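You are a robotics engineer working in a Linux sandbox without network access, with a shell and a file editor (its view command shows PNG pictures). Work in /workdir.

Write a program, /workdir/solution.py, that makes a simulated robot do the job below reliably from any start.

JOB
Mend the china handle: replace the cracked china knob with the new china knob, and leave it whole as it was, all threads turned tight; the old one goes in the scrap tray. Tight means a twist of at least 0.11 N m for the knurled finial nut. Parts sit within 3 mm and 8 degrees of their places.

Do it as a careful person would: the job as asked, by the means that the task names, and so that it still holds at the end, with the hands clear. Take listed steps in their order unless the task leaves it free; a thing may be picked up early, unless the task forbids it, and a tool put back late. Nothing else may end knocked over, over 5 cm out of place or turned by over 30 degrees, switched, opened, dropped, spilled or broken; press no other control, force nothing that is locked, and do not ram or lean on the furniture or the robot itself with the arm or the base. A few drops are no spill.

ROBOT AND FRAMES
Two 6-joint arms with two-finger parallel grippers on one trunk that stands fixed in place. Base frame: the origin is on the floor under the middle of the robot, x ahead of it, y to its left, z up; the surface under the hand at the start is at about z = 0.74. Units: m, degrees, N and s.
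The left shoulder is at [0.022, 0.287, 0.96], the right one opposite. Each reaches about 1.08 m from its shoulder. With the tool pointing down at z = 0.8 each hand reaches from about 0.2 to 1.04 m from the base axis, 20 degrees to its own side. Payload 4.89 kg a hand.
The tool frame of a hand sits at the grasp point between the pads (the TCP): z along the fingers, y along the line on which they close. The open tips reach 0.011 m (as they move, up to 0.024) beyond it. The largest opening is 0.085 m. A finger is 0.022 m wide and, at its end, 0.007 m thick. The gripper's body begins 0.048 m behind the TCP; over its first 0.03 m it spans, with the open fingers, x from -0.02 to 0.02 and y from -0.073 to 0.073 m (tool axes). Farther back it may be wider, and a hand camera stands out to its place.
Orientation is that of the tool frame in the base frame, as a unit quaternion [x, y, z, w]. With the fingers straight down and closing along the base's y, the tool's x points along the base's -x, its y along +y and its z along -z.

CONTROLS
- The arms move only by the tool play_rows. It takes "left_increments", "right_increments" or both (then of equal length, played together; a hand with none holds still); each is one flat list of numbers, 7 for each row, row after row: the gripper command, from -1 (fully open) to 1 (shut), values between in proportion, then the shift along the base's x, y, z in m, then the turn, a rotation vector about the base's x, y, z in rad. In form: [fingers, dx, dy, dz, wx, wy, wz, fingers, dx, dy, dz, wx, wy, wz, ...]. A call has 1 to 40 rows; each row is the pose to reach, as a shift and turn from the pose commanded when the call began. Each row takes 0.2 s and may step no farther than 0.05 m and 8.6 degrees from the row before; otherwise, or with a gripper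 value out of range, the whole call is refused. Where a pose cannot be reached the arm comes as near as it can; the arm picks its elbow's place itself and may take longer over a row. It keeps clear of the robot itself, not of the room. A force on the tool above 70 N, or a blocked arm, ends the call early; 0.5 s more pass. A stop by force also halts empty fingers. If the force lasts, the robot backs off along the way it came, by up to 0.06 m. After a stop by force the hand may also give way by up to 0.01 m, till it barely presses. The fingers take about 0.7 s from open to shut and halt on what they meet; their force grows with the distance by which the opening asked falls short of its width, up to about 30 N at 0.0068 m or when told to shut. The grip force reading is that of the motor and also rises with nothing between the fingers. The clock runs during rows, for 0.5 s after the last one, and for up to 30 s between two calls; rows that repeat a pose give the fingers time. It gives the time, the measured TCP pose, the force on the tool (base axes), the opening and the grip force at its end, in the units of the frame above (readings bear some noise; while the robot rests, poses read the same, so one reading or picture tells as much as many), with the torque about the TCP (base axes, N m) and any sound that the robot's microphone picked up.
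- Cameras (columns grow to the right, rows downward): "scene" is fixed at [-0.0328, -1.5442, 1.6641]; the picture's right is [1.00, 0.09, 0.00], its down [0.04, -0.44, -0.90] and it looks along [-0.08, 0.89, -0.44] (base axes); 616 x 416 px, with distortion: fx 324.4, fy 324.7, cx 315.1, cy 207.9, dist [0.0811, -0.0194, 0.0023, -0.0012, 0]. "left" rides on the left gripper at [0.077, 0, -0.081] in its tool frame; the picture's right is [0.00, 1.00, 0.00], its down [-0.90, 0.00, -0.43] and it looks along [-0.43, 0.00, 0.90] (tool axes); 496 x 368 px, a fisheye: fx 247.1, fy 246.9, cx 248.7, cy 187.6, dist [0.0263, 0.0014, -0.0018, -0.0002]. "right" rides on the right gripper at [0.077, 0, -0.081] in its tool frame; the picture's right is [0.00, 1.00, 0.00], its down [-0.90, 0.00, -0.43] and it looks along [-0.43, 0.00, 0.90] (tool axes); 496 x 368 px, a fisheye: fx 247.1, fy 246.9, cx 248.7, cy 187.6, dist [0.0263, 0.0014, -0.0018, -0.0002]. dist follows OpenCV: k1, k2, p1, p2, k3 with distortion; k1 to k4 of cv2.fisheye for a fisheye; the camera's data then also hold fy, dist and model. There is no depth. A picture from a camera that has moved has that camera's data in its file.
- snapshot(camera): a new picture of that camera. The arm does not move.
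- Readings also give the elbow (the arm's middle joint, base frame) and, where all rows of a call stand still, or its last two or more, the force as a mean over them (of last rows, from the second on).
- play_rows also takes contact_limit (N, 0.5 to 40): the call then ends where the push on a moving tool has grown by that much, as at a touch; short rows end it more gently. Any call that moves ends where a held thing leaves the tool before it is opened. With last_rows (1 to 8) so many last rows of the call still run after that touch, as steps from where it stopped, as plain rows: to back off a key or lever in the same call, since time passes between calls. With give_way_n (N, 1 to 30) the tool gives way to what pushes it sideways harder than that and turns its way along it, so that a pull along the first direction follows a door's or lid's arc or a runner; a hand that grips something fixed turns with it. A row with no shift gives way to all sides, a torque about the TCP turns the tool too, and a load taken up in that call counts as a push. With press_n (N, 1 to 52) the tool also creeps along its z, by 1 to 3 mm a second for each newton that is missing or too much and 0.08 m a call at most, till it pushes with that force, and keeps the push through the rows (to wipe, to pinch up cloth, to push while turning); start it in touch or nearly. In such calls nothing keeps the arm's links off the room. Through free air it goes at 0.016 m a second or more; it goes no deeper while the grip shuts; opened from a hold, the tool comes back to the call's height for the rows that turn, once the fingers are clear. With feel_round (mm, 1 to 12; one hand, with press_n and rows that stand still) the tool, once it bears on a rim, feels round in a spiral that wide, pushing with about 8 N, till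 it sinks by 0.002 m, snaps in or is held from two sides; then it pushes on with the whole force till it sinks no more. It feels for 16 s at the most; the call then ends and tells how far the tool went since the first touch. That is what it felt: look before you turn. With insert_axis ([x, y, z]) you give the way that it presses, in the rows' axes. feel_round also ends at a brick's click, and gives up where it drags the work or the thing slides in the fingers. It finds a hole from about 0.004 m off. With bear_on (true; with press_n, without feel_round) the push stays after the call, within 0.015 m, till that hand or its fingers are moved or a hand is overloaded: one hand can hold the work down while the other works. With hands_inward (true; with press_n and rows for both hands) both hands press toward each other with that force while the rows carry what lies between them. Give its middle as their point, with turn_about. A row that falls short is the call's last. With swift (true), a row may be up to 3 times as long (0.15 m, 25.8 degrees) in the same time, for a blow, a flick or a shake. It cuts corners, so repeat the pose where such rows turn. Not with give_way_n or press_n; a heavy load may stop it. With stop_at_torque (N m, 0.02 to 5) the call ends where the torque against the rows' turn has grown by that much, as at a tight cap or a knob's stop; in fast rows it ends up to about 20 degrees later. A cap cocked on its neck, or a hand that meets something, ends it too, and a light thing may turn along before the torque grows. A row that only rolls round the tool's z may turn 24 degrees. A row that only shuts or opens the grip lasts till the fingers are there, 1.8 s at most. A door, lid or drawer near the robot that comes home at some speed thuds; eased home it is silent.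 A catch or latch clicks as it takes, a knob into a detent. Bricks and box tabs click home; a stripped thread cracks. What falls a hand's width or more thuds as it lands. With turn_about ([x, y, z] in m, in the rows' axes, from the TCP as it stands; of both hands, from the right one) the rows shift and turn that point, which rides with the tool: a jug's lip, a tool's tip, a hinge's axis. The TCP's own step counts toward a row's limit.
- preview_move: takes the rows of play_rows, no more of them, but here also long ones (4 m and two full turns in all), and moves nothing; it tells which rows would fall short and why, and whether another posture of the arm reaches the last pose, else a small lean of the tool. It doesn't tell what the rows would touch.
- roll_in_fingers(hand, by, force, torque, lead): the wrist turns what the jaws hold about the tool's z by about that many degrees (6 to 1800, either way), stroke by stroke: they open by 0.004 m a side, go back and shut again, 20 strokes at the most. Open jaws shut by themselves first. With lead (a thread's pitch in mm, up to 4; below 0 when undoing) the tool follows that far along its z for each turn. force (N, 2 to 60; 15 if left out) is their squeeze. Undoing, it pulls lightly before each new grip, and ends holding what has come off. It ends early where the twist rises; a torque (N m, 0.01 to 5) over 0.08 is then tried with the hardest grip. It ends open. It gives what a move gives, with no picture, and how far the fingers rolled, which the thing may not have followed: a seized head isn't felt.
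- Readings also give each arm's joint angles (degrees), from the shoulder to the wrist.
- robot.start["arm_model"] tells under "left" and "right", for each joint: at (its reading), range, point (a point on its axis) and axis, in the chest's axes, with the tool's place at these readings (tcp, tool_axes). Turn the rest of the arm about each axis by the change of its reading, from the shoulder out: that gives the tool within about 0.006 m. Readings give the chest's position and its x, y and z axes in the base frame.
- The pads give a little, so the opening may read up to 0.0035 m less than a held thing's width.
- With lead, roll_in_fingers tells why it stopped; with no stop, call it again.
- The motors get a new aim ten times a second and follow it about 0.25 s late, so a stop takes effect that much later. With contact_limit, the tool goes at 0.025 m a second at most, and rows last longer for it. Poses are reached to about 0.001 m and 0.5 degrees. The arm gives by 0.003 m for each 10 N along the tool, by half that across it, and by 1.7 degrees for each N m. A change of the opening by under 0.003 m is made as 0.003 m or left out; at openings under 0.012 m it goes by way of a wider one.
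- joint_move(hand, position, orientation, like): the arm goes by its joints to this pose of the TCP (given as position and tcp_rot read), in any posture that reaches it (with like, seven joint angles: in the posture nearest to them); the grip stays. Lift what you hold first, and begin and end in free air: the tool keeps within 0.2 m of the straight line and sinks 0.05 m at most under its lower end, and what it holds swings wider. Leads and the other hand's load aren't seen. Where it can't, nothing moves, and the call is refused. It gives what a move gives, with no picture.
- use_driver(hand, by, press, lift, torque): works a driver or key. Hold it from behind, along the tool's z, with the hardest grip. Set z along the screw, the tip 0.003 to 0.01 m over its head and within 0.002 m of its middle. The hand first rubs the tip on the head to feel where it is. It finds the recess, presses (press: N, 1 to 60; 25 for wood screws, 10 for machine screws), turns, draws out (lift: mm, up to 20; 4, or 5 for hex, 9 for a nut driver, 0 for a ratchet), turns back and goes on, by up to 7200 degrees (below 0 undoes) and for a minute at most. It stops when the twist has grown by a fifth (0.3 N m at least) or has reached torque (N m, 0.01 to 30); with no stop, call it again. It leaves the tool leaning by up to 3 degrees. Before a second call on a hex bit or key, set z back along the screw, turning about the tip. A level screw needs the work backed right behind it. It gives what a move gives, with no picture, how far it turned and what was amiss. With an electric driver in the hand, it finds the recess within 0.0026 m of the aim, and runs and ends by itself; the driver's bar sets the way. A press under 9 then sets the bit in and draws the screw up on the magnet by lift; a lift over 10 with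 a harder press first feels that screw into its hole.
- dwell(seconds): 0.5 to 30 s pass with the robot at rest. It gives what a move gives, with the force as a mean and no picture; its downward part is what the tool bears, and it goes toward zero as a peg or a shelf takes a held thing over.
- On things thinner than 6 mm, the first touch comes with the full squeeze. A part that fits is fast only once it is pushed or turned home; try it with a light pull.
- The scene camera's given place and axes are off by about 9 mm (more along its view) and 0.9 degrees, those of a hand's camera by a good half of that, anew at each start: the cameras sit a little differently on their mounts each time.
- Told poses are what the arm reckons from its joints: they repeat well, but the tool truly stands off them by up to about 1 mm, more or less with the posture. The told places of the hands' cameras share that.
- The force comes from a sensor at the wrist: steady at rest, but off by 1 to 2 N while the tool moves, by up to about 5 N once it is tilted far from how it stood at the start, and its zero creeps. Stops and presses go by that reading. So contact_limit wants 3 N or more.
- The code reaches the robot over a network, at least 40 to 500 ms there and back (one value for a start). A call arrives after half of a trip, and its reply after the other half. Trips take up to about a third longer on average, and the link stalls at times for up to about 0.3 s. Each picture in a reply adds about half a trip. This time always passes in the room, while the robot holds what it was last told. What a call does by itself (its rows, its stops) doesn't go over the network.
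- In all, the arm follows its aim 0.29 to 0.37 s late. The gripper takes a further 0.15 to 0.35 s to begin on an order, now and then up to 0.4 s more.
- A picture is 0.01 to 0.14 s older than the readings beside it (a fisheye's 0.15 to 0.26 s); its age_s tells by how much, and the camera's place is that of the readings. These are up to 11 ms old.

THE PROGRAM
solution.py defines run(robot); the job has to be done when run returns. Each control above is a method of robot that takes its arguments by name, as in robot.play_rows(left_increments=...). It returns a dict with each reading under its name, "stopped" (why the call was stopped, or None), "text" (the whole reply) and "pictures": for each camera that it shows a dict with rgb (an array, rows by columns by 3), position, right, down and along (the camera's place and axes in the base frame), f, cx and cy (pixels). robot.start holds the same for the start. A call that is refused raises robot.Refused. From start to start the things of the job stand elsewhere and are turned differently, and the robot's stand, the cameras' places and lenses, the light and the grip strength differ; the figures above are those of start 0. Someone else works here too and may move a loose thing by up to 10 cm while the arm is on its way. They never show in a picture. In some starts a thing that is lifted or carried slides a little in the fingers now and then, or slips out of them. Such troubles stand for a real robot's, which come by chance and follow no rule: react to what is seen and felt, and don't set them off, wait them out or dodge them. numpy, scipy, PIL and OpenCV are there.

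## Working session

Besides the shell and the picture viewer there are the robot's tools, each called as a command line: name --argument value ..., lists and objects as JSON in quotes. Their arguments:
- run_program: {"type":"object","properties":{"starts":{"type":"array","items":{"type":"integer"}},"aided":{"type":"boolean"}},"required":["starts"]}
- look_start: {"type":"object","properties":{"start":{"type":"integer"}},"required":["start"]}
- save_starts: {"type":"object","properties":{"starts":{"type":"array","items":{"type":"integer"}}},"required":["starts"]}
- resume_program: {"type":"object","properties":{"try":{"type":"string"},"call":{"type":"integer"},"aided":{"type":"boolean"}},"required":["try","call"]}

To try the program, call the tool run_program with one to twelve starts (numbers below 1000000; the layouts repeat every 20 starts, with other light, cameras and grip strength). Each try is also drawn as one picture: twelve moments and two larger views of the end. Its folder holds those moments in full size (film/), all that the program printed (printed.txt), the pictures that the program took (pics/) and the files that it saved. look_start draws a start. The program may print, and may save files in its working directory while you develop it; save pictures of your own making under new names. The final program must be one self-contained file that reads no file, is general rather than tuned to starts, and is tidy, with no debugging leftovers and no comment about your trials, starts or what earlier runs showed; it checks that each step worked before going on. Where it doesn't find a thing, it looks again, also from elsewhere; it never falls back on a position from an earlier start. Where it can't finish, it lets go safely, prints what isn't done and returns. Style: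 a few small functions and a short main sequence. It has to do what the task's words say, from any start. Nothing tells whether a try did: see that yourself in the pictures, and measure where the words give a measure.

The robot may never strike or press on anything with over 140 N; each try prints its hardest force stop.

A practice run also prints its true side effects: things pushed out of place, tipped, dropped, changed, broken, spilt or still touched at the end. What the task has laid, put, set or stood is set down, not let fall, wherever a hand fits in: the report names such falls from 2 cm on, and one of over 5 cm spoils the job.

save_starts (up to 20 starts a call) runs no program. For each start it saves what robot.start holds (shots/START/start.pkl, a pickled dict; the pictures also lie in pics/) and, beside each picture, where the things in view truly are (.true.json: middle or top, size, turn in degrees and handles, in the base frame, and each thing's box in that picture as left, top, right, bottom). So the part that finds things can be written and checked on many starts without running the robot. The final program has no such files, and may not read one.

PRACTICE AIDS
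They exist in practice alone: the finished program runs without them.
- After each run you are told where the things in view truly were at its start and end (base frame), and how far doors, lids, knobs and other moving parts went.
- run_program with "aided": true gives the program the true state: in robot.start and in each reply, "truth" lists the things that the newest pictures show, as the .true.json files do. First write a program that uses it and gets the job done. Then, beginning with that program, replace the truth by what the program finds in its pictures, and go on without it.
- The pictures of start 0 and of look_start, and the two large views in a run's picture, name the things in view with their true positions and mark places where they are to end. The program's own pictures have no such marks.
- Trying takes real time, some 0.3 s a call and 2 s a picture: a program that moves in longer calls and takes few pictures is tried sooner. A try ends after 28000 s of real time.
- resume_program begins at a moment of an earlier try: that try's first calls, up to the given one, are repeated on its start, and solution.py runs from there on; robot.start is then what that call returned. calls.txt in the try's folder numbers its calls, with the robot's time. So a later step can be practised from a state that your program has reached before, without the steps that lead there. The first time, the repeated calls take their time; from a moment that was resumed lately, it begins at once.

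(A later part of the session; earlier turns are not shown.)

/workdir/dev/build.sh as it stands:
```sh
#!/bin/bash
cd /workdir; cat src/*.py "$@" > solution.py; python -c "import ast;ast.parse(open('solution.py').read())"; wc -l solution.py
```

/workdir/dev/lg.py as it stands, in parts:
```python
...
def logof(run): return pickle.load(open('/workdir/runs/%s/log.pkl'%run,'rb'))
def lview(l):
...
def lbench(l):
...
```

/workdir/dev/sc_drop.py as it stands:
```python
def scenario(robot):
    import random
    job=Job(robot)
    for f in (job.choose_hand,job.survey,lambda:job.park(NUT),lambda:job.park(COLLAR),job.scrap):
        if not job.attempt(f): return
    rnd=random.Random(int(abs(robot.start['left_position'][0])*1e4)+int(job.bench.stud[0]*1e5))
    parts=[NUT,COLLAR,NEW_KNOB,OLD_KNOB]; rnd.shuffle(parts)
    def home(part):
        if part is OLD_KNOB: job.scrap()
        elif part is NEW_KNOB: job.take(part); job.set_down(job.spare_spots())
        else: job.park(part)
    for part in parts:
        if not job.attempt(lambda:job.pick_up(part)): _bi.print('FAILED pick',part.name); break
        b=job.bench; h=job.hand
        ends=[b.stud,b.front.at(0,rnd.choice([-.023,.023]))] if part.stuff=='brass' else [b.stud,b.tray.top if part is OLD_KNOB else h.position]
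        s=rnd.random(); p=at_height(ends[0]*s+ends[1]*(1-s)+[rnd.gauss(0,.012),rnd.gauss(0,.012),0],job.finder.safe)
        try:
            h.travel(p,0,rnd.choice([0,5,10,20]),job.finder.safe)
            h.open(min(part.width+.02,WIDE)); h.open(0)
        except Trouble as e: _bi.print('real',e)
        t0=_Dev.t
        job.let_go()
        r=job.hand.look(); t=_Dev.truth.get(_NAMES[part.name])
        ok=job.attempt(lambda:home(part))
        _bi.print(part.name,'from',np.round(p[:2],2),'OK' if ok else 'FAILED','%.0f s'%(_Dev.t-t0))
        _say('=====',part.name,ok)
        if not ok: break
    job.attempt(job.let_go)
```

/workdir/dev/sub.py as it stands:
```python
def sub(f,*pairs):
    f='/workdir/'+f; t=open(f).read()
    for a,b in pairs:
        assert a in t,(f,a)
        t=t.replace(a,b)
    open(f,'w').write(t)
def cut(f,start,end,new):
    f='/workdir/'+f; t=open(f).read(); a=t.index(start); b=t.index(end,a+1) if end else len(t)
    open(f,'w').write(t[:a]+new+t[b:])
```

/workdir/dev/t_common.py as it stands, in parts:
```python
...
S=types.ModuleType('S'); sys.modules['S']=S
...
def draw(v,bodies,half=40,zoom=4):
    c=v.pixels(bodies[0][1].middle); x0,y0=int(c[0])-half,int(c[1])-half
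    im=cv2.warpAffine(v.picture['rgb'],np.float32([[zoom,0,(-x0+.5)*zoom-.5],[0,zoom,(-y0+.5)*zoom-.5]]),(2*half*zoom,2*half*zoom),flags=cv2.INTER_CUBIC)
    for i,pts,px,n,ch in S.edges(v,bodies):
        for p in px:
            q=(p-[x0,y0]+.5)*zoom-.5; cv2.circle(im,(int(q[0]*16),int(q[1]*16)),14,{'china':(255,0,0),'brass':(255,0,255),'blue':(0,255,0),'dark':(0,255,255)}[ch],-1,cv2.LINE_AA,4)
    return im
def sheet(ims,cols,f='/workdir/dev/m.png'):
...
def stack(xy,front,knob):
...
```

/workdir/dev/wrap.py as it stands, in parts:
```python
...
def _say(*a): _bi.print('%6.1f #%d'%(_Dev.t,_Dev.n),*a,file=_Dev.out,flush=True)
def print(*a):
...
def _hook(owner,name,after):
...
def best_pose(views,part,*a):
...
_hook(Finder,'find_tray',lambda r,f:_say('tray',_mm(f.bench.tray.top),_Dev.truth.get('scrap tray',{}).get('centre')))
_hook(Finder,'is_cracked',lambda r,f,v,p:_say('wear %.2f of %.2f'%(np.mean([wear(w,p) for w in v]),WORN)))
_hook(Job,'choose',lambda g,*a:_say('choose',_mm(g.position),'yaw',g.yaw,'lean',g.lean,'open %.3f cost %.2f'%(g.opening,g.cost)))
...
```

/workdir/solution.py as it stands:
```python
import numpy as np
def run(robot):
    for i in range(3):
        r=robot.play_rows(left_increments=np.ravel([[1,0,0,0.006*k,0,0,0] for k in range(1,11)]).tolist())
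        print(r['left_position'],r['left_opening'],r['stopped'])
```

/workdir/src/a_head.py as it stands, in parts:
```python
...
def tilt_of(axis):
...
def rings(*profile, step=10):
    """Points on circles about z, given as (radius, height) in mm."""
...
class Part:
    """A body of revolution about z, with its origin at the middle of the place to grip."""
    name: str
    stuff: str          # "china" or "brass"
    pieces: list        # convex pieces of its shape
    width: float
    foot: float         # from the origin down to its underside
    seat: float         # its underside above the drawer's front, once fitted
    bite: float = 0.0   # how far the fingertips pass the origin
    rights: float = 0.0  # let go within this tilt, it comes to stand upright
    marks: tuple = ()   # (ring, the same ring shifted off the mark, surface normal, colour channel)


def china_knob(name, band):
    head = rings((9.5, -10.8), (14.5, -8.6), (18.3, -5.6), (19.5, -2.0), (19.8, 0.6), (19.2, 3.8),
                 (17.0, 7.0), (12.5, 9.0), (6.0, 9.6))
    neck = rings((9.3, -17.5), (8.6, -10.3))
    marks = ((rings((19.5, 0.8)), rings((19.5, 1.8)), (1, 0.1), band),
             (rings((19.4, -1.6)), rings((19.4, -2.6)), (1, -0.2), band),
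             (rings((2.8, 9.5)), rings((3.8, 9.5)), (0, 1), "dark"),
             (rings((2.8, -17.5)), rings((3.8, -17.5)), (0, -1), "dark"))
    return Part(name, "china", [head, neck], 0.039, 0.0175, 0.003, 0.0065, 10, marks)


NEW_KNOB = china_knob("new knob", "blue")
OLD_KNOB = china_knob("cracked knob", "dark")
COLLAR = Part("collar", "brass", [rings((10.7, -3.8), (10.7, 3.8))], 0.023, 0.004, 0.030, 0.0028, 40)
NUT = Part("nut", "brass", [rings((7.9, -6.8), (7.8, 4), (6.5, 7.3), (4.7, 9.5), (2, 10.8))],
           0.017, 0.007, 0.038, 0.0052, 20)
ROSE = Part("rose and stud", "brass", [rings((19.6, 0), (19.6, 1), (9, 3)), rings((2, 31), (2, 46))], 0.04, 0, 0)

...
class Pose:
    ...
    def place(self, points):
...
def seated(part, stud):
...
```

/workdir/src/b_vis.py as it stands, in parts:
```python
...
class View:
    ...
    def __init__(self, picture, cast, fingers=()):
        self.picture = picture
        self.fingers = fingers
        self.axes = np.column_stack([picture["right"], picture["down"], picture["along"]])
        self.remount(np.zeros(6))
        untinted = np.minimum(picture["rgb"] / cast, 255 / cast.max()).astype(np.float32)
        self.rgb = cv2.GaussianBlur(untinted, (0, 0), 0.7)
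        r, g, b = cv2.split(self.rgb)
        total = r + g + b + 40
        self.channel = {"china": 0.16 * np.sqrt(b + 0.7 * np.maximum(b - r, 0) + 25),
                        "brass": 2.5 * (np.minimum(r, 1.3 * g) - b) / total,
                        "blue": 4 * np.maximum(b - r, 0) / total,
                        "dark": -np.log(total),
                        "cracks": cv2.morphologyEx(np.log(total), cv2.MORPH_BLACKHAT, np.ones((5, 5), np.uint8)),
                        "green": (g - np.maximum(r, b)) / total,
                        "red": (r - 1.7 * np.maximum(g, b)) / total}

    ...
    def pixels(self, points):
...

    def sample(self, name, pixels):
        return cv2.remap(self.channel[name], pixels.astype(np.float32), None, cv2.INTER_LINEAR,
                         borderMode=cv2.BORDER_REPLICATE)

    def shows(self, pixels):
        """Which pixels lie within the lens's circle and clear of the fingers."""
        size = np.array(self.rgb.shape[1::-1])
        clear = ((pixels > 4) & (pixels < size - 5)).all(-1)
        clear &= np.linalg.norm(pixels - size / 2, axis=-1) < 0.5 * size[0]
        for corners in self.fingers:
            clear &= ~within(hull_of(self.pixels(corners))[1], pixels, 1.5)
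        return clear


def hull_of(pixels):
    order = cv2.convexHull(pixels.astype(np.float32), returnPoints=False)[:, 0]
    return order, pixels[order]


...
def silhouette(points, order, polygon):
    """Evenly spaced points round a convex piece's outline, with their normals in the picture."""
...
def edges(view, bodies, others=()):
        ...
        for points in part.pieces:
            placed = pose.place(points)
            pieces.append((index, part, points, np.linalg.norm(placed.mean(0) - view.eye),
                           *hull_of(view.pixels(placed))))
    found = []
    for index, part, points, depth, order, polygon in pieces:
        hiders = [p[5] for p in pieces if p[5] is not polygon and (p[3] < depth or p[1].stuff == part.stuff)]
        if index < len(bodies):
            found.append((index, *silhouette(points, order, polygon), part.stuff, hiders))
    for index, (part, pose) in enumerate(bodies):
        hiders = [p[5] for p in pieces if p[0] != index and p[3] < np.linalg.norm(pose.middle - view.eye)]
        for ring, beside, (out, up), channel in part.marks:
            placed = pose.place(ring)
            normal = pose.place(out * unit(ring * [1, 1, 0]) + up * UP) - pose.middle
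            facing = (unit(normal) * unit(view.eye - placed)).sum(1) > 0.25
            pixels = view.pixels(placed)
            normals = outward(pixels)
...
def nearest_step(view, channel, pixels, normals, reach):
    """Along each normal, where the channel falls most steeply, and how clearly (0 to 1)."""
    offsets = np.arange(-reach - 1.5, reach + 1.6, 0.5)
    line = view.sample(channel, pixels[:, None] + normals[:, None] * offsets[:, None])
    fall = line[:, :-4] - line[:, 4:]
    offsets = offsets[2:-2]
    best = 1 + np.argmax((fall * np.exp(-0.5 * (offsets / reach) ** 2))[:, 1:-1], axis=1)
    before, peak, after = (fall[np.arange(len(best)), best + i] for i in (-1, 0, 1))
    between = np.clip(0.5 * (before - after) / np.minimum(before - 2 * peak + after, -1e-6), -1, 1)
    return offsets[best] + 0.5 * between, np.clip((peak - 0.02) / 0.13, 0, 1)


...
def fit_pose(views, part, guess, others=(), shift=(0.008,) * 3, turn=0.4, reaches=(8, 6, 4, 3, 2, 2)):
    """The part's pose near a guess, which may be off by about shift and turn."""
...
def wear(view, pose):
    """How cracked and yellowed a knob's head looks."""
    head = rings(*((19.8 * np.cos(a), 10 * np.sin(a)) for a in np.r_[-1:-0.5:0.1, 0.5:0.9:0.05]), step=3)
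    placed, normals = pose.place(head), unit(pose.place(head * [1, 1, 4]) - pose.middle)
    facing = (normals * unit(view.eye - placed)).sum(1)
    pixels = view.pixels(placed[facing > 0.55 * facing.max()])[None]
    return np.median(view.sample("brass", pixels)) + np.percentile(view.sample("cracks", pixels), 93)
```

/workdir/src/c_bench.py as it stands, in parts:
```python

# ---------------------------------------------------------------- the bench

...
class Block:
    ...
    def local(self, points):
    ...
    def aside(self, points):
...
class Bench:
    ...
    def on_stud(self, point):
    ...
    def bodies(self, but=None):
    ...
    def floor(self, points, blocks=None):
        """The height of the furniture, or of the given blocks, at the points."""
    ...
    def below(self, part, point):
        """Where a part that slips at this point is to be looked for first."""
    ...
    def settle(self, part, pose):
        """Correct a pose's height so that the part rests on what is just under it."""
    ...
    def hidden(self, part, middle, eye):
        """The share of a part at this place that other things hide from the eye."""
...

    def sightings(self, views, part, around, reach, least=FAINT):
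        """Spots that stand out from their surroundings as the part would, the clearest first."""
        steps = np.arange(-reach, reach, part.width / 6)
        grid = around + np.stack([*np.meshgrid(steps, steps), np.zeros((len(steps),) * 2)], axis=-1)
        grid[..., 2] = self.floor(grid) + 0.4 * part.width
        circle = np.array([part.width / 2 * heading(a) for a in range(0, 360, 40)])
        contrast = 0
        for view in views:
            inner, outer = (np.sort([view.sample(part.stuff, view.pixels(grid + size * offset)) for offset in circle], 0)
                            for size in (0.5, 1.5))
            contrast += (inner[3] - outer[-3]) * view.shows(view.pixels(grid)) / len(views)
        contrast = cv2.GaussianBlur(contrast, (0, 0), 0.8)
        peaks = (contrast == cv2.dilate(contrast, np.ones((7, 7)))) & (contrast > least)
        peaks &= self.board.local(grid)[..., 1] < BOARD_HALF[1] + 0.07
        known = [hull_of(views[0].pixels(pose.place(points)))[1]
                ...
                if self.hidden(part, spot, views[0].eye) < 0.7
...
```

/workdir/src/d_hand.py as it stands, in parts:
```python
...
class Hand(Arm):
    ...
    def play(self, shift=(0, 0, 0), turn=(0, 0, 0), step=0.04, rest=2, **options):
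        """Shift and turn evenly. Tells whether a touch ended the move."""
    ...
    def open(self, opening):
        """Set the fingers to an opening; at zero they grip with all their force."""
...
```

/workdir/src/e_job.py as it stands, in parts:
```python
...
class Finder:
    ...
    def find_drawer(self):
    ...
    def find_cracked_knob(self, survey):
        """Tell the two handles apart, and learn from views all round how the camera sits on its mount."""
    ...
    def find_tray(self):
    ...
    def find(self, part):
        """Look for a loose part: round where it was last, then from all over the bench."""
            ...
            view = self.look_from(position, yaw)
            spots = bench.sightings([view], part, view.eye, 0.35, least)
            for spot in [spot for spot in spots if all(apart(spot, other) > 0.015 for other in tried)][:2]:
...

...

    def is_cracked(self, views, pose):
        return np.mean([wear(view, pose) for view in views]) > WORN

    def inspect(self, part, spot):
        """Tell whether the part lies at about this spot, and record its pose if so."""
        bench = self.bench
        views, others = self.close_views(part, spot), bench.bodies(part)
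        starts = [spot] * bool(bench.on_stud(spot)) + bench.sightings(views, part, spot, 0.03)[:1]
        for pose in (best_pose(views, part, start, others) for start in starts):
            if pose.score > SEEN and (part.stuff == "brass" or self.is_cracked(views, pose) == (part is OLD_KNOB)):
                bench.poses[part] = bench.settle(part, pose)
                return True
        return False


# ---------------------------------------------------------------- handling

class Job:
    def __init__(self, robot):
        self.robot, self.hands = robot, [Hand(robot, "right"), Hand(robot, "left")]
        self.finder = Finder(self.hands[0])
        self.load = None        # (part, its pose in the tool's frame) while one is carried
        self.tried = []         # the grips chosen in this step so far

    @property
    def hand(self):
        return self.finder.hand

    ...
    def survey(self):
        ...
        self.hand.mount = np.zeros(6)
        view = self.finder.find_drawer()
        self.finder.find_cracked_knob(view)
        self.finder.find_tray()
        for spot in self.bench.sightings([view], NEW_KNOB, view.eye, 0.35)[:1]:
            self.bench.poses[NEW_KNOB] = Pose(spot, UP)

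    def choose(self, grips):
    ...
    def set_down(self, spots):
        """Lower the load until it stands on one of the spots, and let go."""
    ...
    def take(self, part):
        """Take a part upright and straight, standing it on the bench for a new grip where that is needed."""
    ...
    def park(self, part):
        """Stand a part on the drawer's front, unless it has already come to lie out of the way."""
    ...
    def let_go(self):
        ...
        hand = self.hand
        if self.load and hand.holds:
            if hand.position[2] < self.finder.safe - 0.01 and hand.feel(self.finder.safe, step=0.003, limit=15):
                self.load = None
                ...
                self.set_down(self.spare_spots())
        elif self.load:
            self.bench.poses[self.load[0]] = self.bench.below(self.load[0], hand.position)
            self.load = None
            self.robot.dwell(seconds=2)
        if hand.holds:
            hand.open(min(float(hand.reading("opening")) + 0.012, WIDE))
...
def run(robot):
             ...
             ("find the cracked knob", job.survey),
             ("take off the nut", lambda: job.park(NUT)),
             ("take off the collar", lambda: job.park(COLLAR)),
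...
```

```bash
cd /workdir/dev && python - <<'EOF'
from sub import *
cut('src/c_bench.py','    def sightings(',None,'''    def sightings(self, views, part, others, around, reach, least=FAINT):
        """Spots clear of the other bodies that stand out as the part would, the clearest first."""
        steps = np.arange(-reach, reach, part.width / 6)
        grid = around + np.stack([*np.meshgrid(steps, steps), np.zeros((len(steps),) * 2)], axis=-1)
        grid[..., 2] = self.floor(grid) + 0.4 * part.width
        circle = part.width / 2 * rings((1000, 0), step=40)
        contrast = 0
        for view in views:
            channel = view.without(others, part.stuff)
            inner, outer = (np.sort([sample(channel, view.pixels(grid + size * offset)) for offset in circle], 0)
                            for size in (0.5, 1.5))
            contrast += np.maximum(inner[3] - outer[-3], -0.3) * view.shows(view.pixels(grid)) / len(views)
        contrast = cv2.GaussianBlur(contrast, (0, 0), 0.8)
        peaks = (contrast == cv2.dilate(contrast, np.ones((7, 7)))) & (contrast > least)
        peaks &= self.board.local(grid)[..., 1] < BOARD_HALF[1] + 0.07
        return [spot for spot in grid[peaks][np.argsort(-contrast[peaks])][:20]
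                if self.hidden(part, spot, views[0].eye) < 0.7]
''')
cut('src/b_vis.py','    def sample(self','    def shows(','''    def without(self, bodies, stuff):
        """A material's channel with the bodies of that material blanked out."""
        channel = self.channel[stuff].copy()
        outlines = [hull_of(self.pixels(pose.place(points)))[1].round().astype(np.int32)
                    for part, pose in bodies if part.stuff == stuff for points in part.pieces]
        for outline, thickness in product(outlines, (cv2.FILLED, 4)):
            cv2.drawContours(channel, [outline], 0, float(np.median(channel)), thickness)
        return channel

''')
sub('src/b_vis.py',
('def hull_of(pixels):','''def sample(channel, pixels):
    return cv2.remap(channel, pixels.astype(np.float32), None, cv2.INTER_LINEAR, borderMode=cv2.BORDER_REPLICATE)


def hull_of(pixels):'''),
('line = view.sample(channel, pixels','line = sample(view.channel[channel], pixels'),
('''    return np.median(view.sample("brass", pixels)) + np.percentile(view.sample("cracks", pixels), 93)''',
 '''    yellow, cracks = (sample(view.channel[name], pixels) for name in ("brass", "cracks"))
    return np.median(yellow) + np.percentile(cracks, 93)'''))
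cut('src/e_job.py','    def is_cracked(self','# ------','''    def inspect(self, part, spot):
        """Tell whether the part lies at about this spot, and record its pose if so."""
        bench = self.bench
        views, others = self.close_views(part, spot), bench.bodies(part)
        for _ in range(2):
            starts = [spot, *bench.sightings(views, part, others, spot, 0.04)[:2]]
            pose = max((best_pose(views, part, start, others) for start in starts), key=lambda pose: pose.score)
            if pose.score < SEEN:
                break
            if not self.is_fellow(views, part, pose, others):
                bench.poses[part] = bench.settle(part, pose)
                return True
            others.append((part, pose))
        return False

    def is_fellow(self, views, part, pose, others):
        """Tell whether what was taken for the part is the other part of the same material."""
        if part.stuff == "china":
            return (np.mean([wear(view, pose) for view in views]) > WORN) != (part is OLD_KNOB)
        fellow = NUT if part is COLLAR else COLLAR
        return not self.bench.on_stud(pose.middle) and best_pose(views, fellow, pose.middle, others).score > pose.score


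''')
sub('src/e_job.py',
('bench.sightings([view], part, view.eye, 0.35, least)','bench.sightings([view], part, bench.bodies(), view.eye, 0.35, least)'),
('''        view = self.finder.find_drawer()
        self.finder.find_cracked_knob(view)
        self.finder.find_tray()
        for spot in self.bench.sightings([view], NEW_KNOB, view.eye, 0.35)[:1]:
            self.bench.poses[NEW_KNOB] = Pose(spot, UP)
''','''        self.finder.find_cracked_knob(self.finder.find_drawer())
        self.finder.find_tray()
'''),
('''             ("take off the nut"''','''             ("find the new knob", lambda: job.finder.find(NEW_KNOB)),
             ("take off the nut"'''),
('''        if self.load and hand.holds:
''','''        if self.load:
            hand.play(rest=10)
        if self.load and hand.holds:
'''),
('''            self.robot.dwell(seconds=2)
''',''))
sub('dev/wrap.py',("_hook(Finder,'is_cracked',lambda r,f,v,p:_say('wear %.2f of %.2f'%(np.mean([wear(w,p) for w in v]),WORN)))","_hook(Finder,'is_fellow',lambda r,f,v,part,p,o:_say('fellow',r,'wear %.2f'%np.mean([wear(w,p) for w in v])))"))
EOF
cat > t_x.py <<'EOF'
from lg import *
import re,glob
class F(S.Finder):
    def __init__(s,b,vs): s.bench=b; s.vs=vs
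    def close_views(s,*a): return s.vs
bp=S.best_pose
def loud(*a):
    p=bp(*a); print('   ',a[1].name,a[2]*1000,'->',p.middle*1000,round(S.tilt_of(p.axis)),round(p.score,2)); return p
S.best_pose=loud
L=logof('028_start39'); vs=[lview(L[i]) for i in (39,40)]
for spot in ([.529,-.068,.757],[.51,-.068,.757],[.545,-.068,.757]):
    b=lbench(L[40]); b.poses.pop(S.NEW_KNOB,None); t=time.time()
    print(F(b,vs).inspect(S.OLD_KNOB,np.array(spot)),b.poses.get(S.OLD_KNOB),time.time()-t)
for run in ('028_start22','028_start25','028_start35'):
    m=re.search(r'best \[(\d+), (\d+)\] collar',open('/workdir/runs/%s/out.txt'%run).read())
    L=logof(run); vs=[lview(L[int(m[i])]) for i in(1,2)]; b=lbench(L[int(m[2])]); b.poses[S.COLLAR]=S.seated(S.COLLAR,b.stud); b.poses.pop(S.NUT)
    print('nut on bare stud?',F(b,vs).inspect(S.NUT,b.below(S.NUT,b.stud).middle))
EOF
python t_x.py
```

```text
    cracked knob [529. -68. 757.] -> [529.1 -68.7 753.6] 61 0.34
    cracked knob [541.  -69.  754.6] -> [538.4 -67.1 757. ] 92 0.74
    cracked knob [529. -68. 757.] -> [526.  -68.2 764.4] 132 0.34
False None 2.803311586380005
    cracked knob [510. -68. 757.] -> [507.1 -67.2 757.6] 106 0.44
    cracked knob [548.  -69.  754.6] -> [543.3 -68.9 752.9] 119 0.32
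False None 1.8113696575164795
    cracked knob [545. -68. 757.] -> [543.2 -68.9 752.6] 119 0.33
    cracked knob [544.  -69.  754.6] -> [538.4 -67.1 757. ] 92 0.74
    cracked knob [545. -68. 757.] -> [546.7 -69.2 743.7] 94 0.41
False None 2.879438638687134
    nut [660.5  80.2 904.3] -> [662.4  79.1 906.9] 0 0.12
nut on bare stud? False
    nut [609.9  79.8 904.5] -> [613.6  79.2 907.8] 0 0.11
nut on bare stud? False
    nut [560.3 130.1 905. ] -> [568.2 135.4 900.1] 101 0.24
nut on bare stud? False
```

```bash
cd /workdir/dev && cat > t_y.py <<'EOF'
from lg import *
L=logof('028_start39'); vs=[lview(L[i]) for i in (39,40)]
ims=[]
for v in vs:
    c=v.pixels(np.array([.52,-.068,.757])).astype(int); sl=np.s_[c[1]-70:c[1]+70,c[0]-70:c[0]+70]
    ch=v.channel['china'][sl]; print(np.percentile(ch,[1,25,50,75,99]).round(2).tolist())
    ims.append(cv2.resize(v.picture['rgb'][sl],None,fx=3,fy=3))
    ims.append(cv2.resize(np.dstack([np.clip((ch-1.6)*230,0,255).astype(np.uint8)]*3),None,fx=3,fy=3))
sheet(ims,4)
b=lbench(L[40]); 
for g in ([.505,-.068,.759],[.509,-.069,.759]):
    p=S.best_pose(vs,S.OLD_KNOB,np.array(g),[]); print(p.middle*1000,p.axis,p.score)
print(L[40]['truth']['cracked china knob'])
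EOF
python t_y.py
```

```text
[1.29, 1.92, 2.1, 2.19, 2.66]
[1.35, 1.85, 2.03, 2.13, 2.68]
[504.9 -66.4 757.5] [-0.9  0.5 -0. ] 0.6603587679964297
[505.8 -66.9 758.1] [-0.8  0.5 -0.1] 0.5363811700715669
{'name': 'cracked china knob', 'centre': [0.509, -0.069, 0.759], 'size': [0.039, 0.037, 0.027], 'yaw': 60.0, 'tilt': 90, 'foot_top_z': [0.732, 0.785]}
```

View /workdir/dev/m.png

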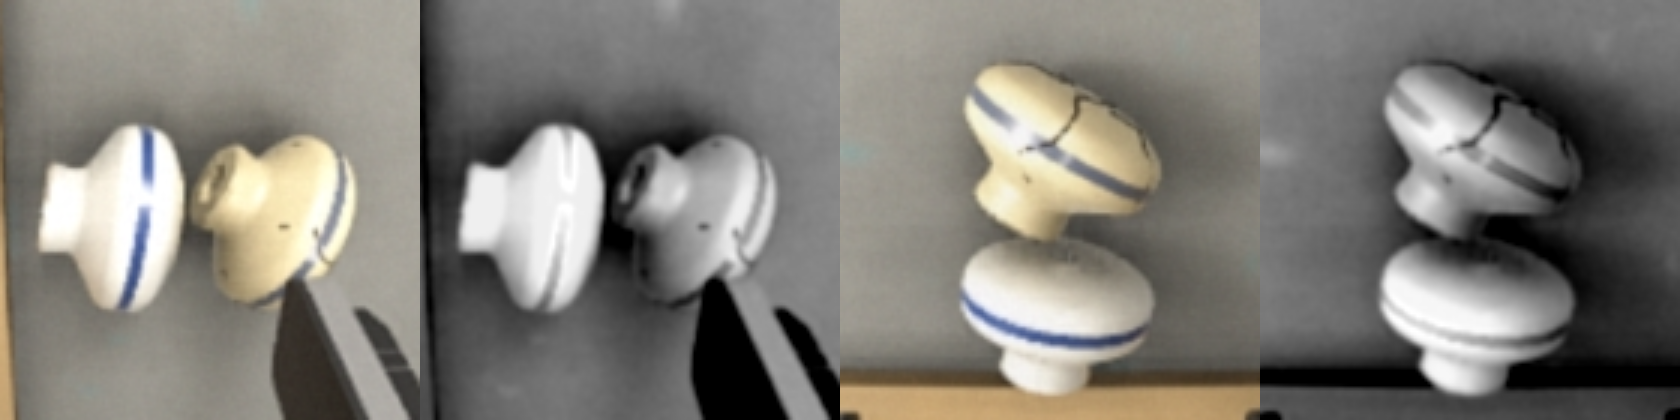

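```bash
cd /workdir/dev && cat > t_col.py <<'EOF'
from lg import *
import re,glob
import matplotlib; matplotlib.use('Agg'); import matplotlib.pyplot as plt
D={k:[] for k in('cream','wood','table','front','tray')}
rng=np.random.default_rng(0)
for f in sorted(glob.glob('/workdir/runs/02[128]*/out.txt')):
    L=logof(f.split('/')[-2])
    for m in re.finditer(r'best \[(\d+), (\d+)\] cracked knob at \[(.*?)\] tilt (\d+) head (-?\d+) score (0\.[7-9]\d).*\n.*wear 0\.[1-9]',open(f).read()):
        t,h=np.radians([float(m[4]),float(m[5])]); pose=S.Pose(np.array(eval(m[3]))/1000,np.array([np.sin(t)*np.cos(h),np.sin(t)*np.sin(h),np.cos(t)]))
        for i in(1,2):
            v=lview(L[int(m[i])]); mask=np.zeros(v.rgb.shape[:2],np.uint8)
            cv2.fillConvexPoly(mask,S.hull_of(v.pixels(pose.place(S.OLD_KNOB.pieces[0])))[1].astype(np.int32),1)
            mask=cv2.erode(mask,np.ones((5,5)))-cv2.erode(mask,np.ones((13,13))); p=v.rgb[mask>0]; D['cream'].append(p[rng.integers(len(p),size=40)])
    l=L[17] if len(L)>17 else L[-1]; b=lbench(l); 
    v=lview(L[3 if 'Finder' else 3]); l=[x for x in L if x['bench'] and pickle.loads(x['bench'])][3]
    for l in L[12:20]:
        if not pickle.loads(l['bench']): continue
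        v=lview(l); b=lbench(l)
        if b.tray is None: continue
        for k,pts in dict(wood=[b.board.at(rng.uniform(-.27,-.2),rng.uniform(-.11,.11)) for _ in range(10)],table=[b.board.at(rng.uniform(-.27,.1),rng.uniform(-.25,-.13),-.009) for _ in range(10)],front=[b.front.at(rng.uniform(-.11,-.09),rng.uniform(-.04,.04)) for _ in range(5)]).items():
            pts=np.array(pts); px=v.pixels(pts); ok=v.shows(px)&(b.tray.aside(pts)>.02); px=px[ok].astype(int); D[k].append(v.rgb[px[:,1],px[:,0]])
fig,ax=plt.subplots(1,2,figsize=(15,7))
for k,c in(('wood','brown'),('table','grey'),('front','green'),('cream','orange')):
    p=np.vstack(D[k]); r,g,b=p.T; tot=r+g+b+40
    ax[0].scatter((g-b)/tot,(r-g)/tot,s=3,c=c); ax[1].scatter((g-b-1.0*(r-g))/tot,.16*np.sqrt(b+25),s=3,c=c)
ax[0].set_xlim(-.05,.2); ax[0].set_ylim(-.12,.15); ax[0].grid(); ax[1].grid(); ax[1].set_xlim(-.1,.2); plt.tight_layout(); plt.savefig('m.png',dpi=80)
EOF
python t_col.py
```

```text
Traceback (most recent call last):
  File "/workdir/dev/t_col.py", line 3, in <module>
    import matplotlib; matplotlib.use('Agg'); import matplotlib.pyplot as plt
    ^^^^^^^^^^^^^^^^^
ModuleNotFoundError: No module named 'matplotlib'
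```

View /workdir/dev/m.png

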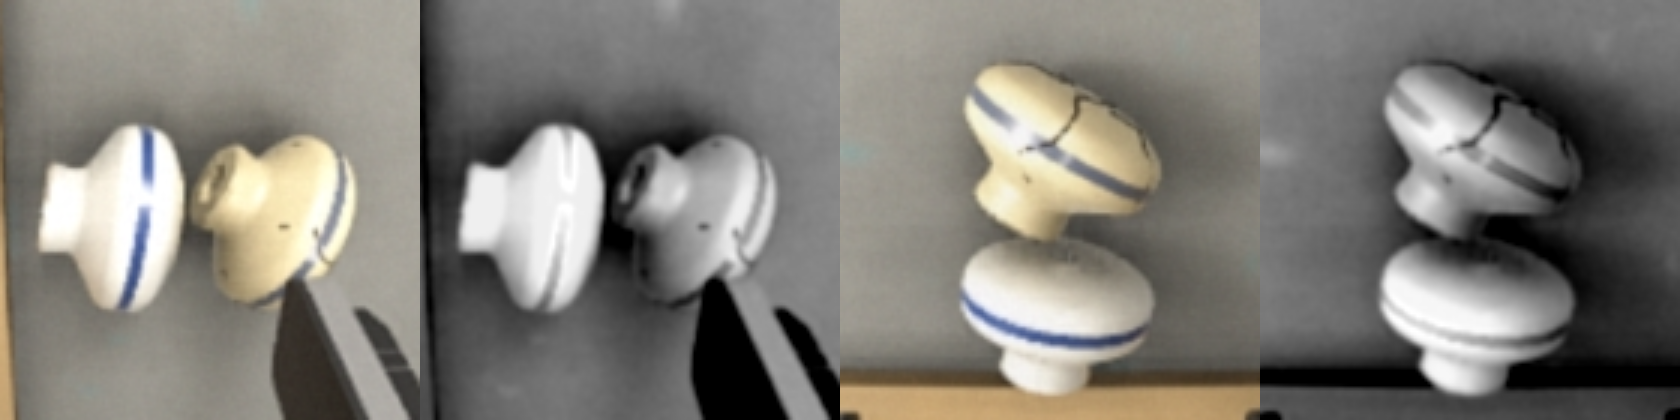

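```bash
cd /workdir/dev && sed -i '/matplotlib/d; /^fig,ax/,$d' t_col.py && cat >> t_col.py <<'EOF'
np.set_printoptions(precision=3)
for k in('cream','wood','table','front'):
    p=np.vstack(D[k]); r,g,b=p.T; tot=r+g+b+40; q=[3,15,50,85,97]
    print(k,len(p),'\n  g-b',np.percentile((g-b)/tot,q),'r-g',np.percentile((r-g)/tot,q),'\n  china',np.percentile(.16*np.sqrt(b+25),q),'G',np.percentile(.16*np.sqrt(g+25),q))
L=logof('028_start39'); v=lview(L[39]); c=v.pixels(np.array([.505,-.066,.757])).astype(int); p=v.rgb[c[1]-14:c[1]+14:2,c[0]-8:c[0]+8:2].reshape(-1,3); r,g,b=p.T; tot=r+g+b+40
print('lying','\n  g-b',np.percentile((g-b)/tot,q),'r-g',np.percentile((r-g)/tot,q),'\n  china',np.percentile(.16*np.sqrt(b+25),q),'G',np.percentile(.16*np.sqrt(g+25),q))
EOF
python t_col.py
```

```text
cream 4240 
  g-b [0.02  0.043 0.055 0.06  0.067] r-g [0.001 0.016 0.028 0.038 0.061] 
  china [1.728 1.917 2.136 2.338 2.502] G [1.867 2.081 2.317 2.518 2.612]
wood 923 
  g-b [0.016 0.067 0.076 0.083 0.087] r-g [0.022 0.053 0.059 0.064 0.069] 
  china [1.698 1.803 1.936 2.075 2.23 ] G [1.922 2.036 2.178 2.315 2.449]
table 974 
  g-b [-0.005 -0.002 -0.     0.002  0.005] r-g [-0.008 -0.002  0.     0.002  0.005] 
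  china [1.312 2.027 2.166 2.307 2.41 ] G [1.304 2.03  2.166 2.307 2.411]
front 821 
  g-b [0.062 0.066 0.071 0.076 0.079] r-g [-0.054 -0.052 -0.049 -0.046 -0.043] 
  china [1.856 1.934 2.031 2.133 2.22 ] G [2.063 2.136 2.241 2.345 2.445]
lying 
  g-b [0.028 0.044 0.054 0.058 0.059] r-g [0.    0.008 0.017 0.024 0.028] 
  china [2.136 2.222 2.344 2.446 2.526] G [2.328 2.428 2.542 2.602 2.638]
```

```bash
cd /workdir/dev && python - <<'EOF'
from sub import *
sub('src/a_head.py',
('''    stuff: str          # "china" or "brass"
''','''    stuff: str          # "china" or "brass"
    colour: str         # the channel in which it stands out
'''),
('def china_knob(name, band):','def china_knob(name, colour, band):'),
('Part(name, "china", [head','Part(name, "china", colour, [head'),
('"new knob", "blue")','"new knob", "white", "blue")'),
('"cracked knob", "dark")','"cracked knob", "cream", "dark")'),
('"collar", "brass", [','"collar", "brass", "brass", ['),
('"nut", "brass", [','"nut", "brass", "brass", ['),
('''"rose and stud", "brass", [rings((19.6, 0), (19.6, 1), (9, 3)), rings((2, 31), (2, 46))], 0.04, 0, 0)''','''"rose and stud", "brass", "brass", [rings((19.6, 0), (19.6, 1), (9, 3)), rings((2, 31), (2, 46))],
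            0.04, 0, 0)'''))
sub('src/b_vis.py',
('''        self.channel = {"china": 0.16 * np.sqrt(b + 0.7 * np.maximum(b - r, 0) + 25),
''','''        white = 0.16 * np.sqrt(b + 0.7 * np.maximum(b - r, 0) + 25)
        off_cream = np.hypot((g - b) / total - 0.053, (r - g) / total - 0.02)
        self.channel = {"white": white,
                        "cream": white + 0.35 * np.exp(-(off_cream / 0.03) ** 2),
'''),
('*silhouette(points, order, polygon), part.stuff,','*silhouette(points, order, polygon), part.colour,'))
cut('src/b_vis.py','    def without(','    def shows(','''    def without(self, bodies, colour):
        """A colour's channel with these bodies blanked out."""
        channel = self.channel[colour].copy()
        outlines = [hull_of(self.pixels(pose.place(points)))[1].round().astype(np.int32)
                    for part, pose in bodies for points in part.pieces]
        for outline, thickness in product(outlines, (cv2.FILLED, 4)):
            cv2.drawContours(channel, [outline], 0, 0, thickness)
        return channel

''')
sub('src/c_bench.py',('view.without(others, part.stuff)','view.without(others, part.colour)'))
sub('dev/t_common.py',("{'china':(255,0,0),","{'white':(255,0,0),'cream':(255,0,0),"))
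EOF
python t_x.py | head -12; cat > t_old.py <<'EOF'
from lg import *
import re,glob
from multiprocessing import Pool
def one(f):
    L=logof(f.split('/')[-2]); out=[]
    for m in re.finditer(r'(best|fit) \[(\d+)(?:, (\d+))?\] cracked knob at \[(.*?)\] tilt (\d+) head (-?\d+) score (0\.[4-9]\d) ERR \[(.*?)\] true tilt (\d+)',open(f).read()):
        if max(np.abs(eval(m[8])))>4: continue
        idx=[int(m[i]) for i in(2,3) if m[i]]; vs=[lview(L[i]) for i in idx]; b=lbench(L[idx[-1]])
        t,h=np.radians([float(m[5]),float(m[6])]); g=S.Pose(np.array(eval(m[4]))/1000,np.array([np.sin(t)*np.cos(h),np.sin(t)*np.sin(h),np.cos(t)]))
        tr=np.array(L[idx[-1]]['truth']['cracked china knob']['centre']); row=[f.split('/')[-2],m[1],'stud' if b.on_stud(g.middle) else 'tray' if b.tray.aside(g.middle)==0 else 'else',int(m[9])]
        for col in('white','cream'):
            S.OLD_KNOB.colour=col
            p=S.fit_pose(vs,S.OLD_KNOB,g,b.bodies(S.OLD_KNOB),**(dict(shift=(.003,.003,.0002),turn=.01) if m[1]=='fit' else {}))
            row+=[p.score,np.linalg.norm(p.place(np.array([0,0,-.004]))-tr)*1000]
        out.append(row)
    return out
R=sum(Pool(8).map(one,sorted(glob.glob('/workdir/runs/02[128]*/out.txt'))),[])
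np.set_printoptions(precision=2)
for k in('stud','tray','else'):
    a=np.array([r[4:] for r in R if r[2]==k]); print(k,len(a),'mean',a.mean(0),'min',a.min(0),'max',a.max(0))
EOF
python t_old.py
```

```text
    cracked knob [529. -68. 757.] -> [526.5 -69.  763.5] 136 0.35
    cracked knob [541.  -69.  754.6] -> [538.5 -67.1 757. ] 92 0.72
    cracked knob [508.5 -69.  754.6] -> [505.4 -66.7 757.8] 92 0.73
True Pose(middle=array([ 0.5, -0.1,  0.8]), axis=array([-0.8,  0.5, -0. ]), score=np.float64(0.7336023432858174)) 2.8016207218170166
    cracked knob [510. -68. 757.] -> [505.4 -66.7 757.8] 93 0.74
    cracked knob [548.  -69.  754.6] -> [545.  -69.  758.2] 101 0.33
    cracked knob [502.5 -69.  754.6] -> [505.4 -66.8 757.8] 93 0.73
True Pose(middle=array([ 0.5, -0.1,  0.8]), axis=array([-0.9,  0.5, -0.1]), score=np.float64(0.7389793230820165)) 2.6596601009368896
    cracked knob [545. -68. 757.] -> [539.9 -66.8 756. ] 101 0.44
    cracked knob [544.  -69.  754.6] -> [538.5 -67.  757. ] 92 0.72
    cracked knob [505.  -69.  754.6] -> [505.4 -66.8 757.8] 93 0.73
True Pose(middle=array([ 0.5, -0.1,  0.8]), axis=array([-0.9,  0.5, -0.1]), score=np.float64(0.7329018190180401)) 2.530909776687622
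stud 44 mean [0.67 0.92 0.79 0.84] min [0.48 0.12 0.52 0.04] max [0.78 1.97 0.9  1.84]
tray 49 mean [0.84 0.93 0.8  0.91] min [0.41 0.18 0.42 0.16] max [0.88 2.86 0.85 3.74]
else 12 mean [0.81 1.07 0.83 1.2 ] min [0.72 0.22 0.76 0.24] max [0.86 2.32 0.89 2.97]
```

```bash
cd /workdir/dev && python - <<'EOF'
from sub import *
sub('dev/sc_drop.py',
('job.survey,lambda:job.park(NUT)','job.survey,lambda:job.finder.find(NEW_KNOB),lambda:job.park(NUT)'),
('        else: job.park(part)\n','        else: job.take(part); job.set_down([job.bench.front.at(0,a) for a in(-.023,.023)])\n'))
EOF
./build.sh dev/wrap.py dev/sc_drop.py
```

```text
1255 solution.py
```

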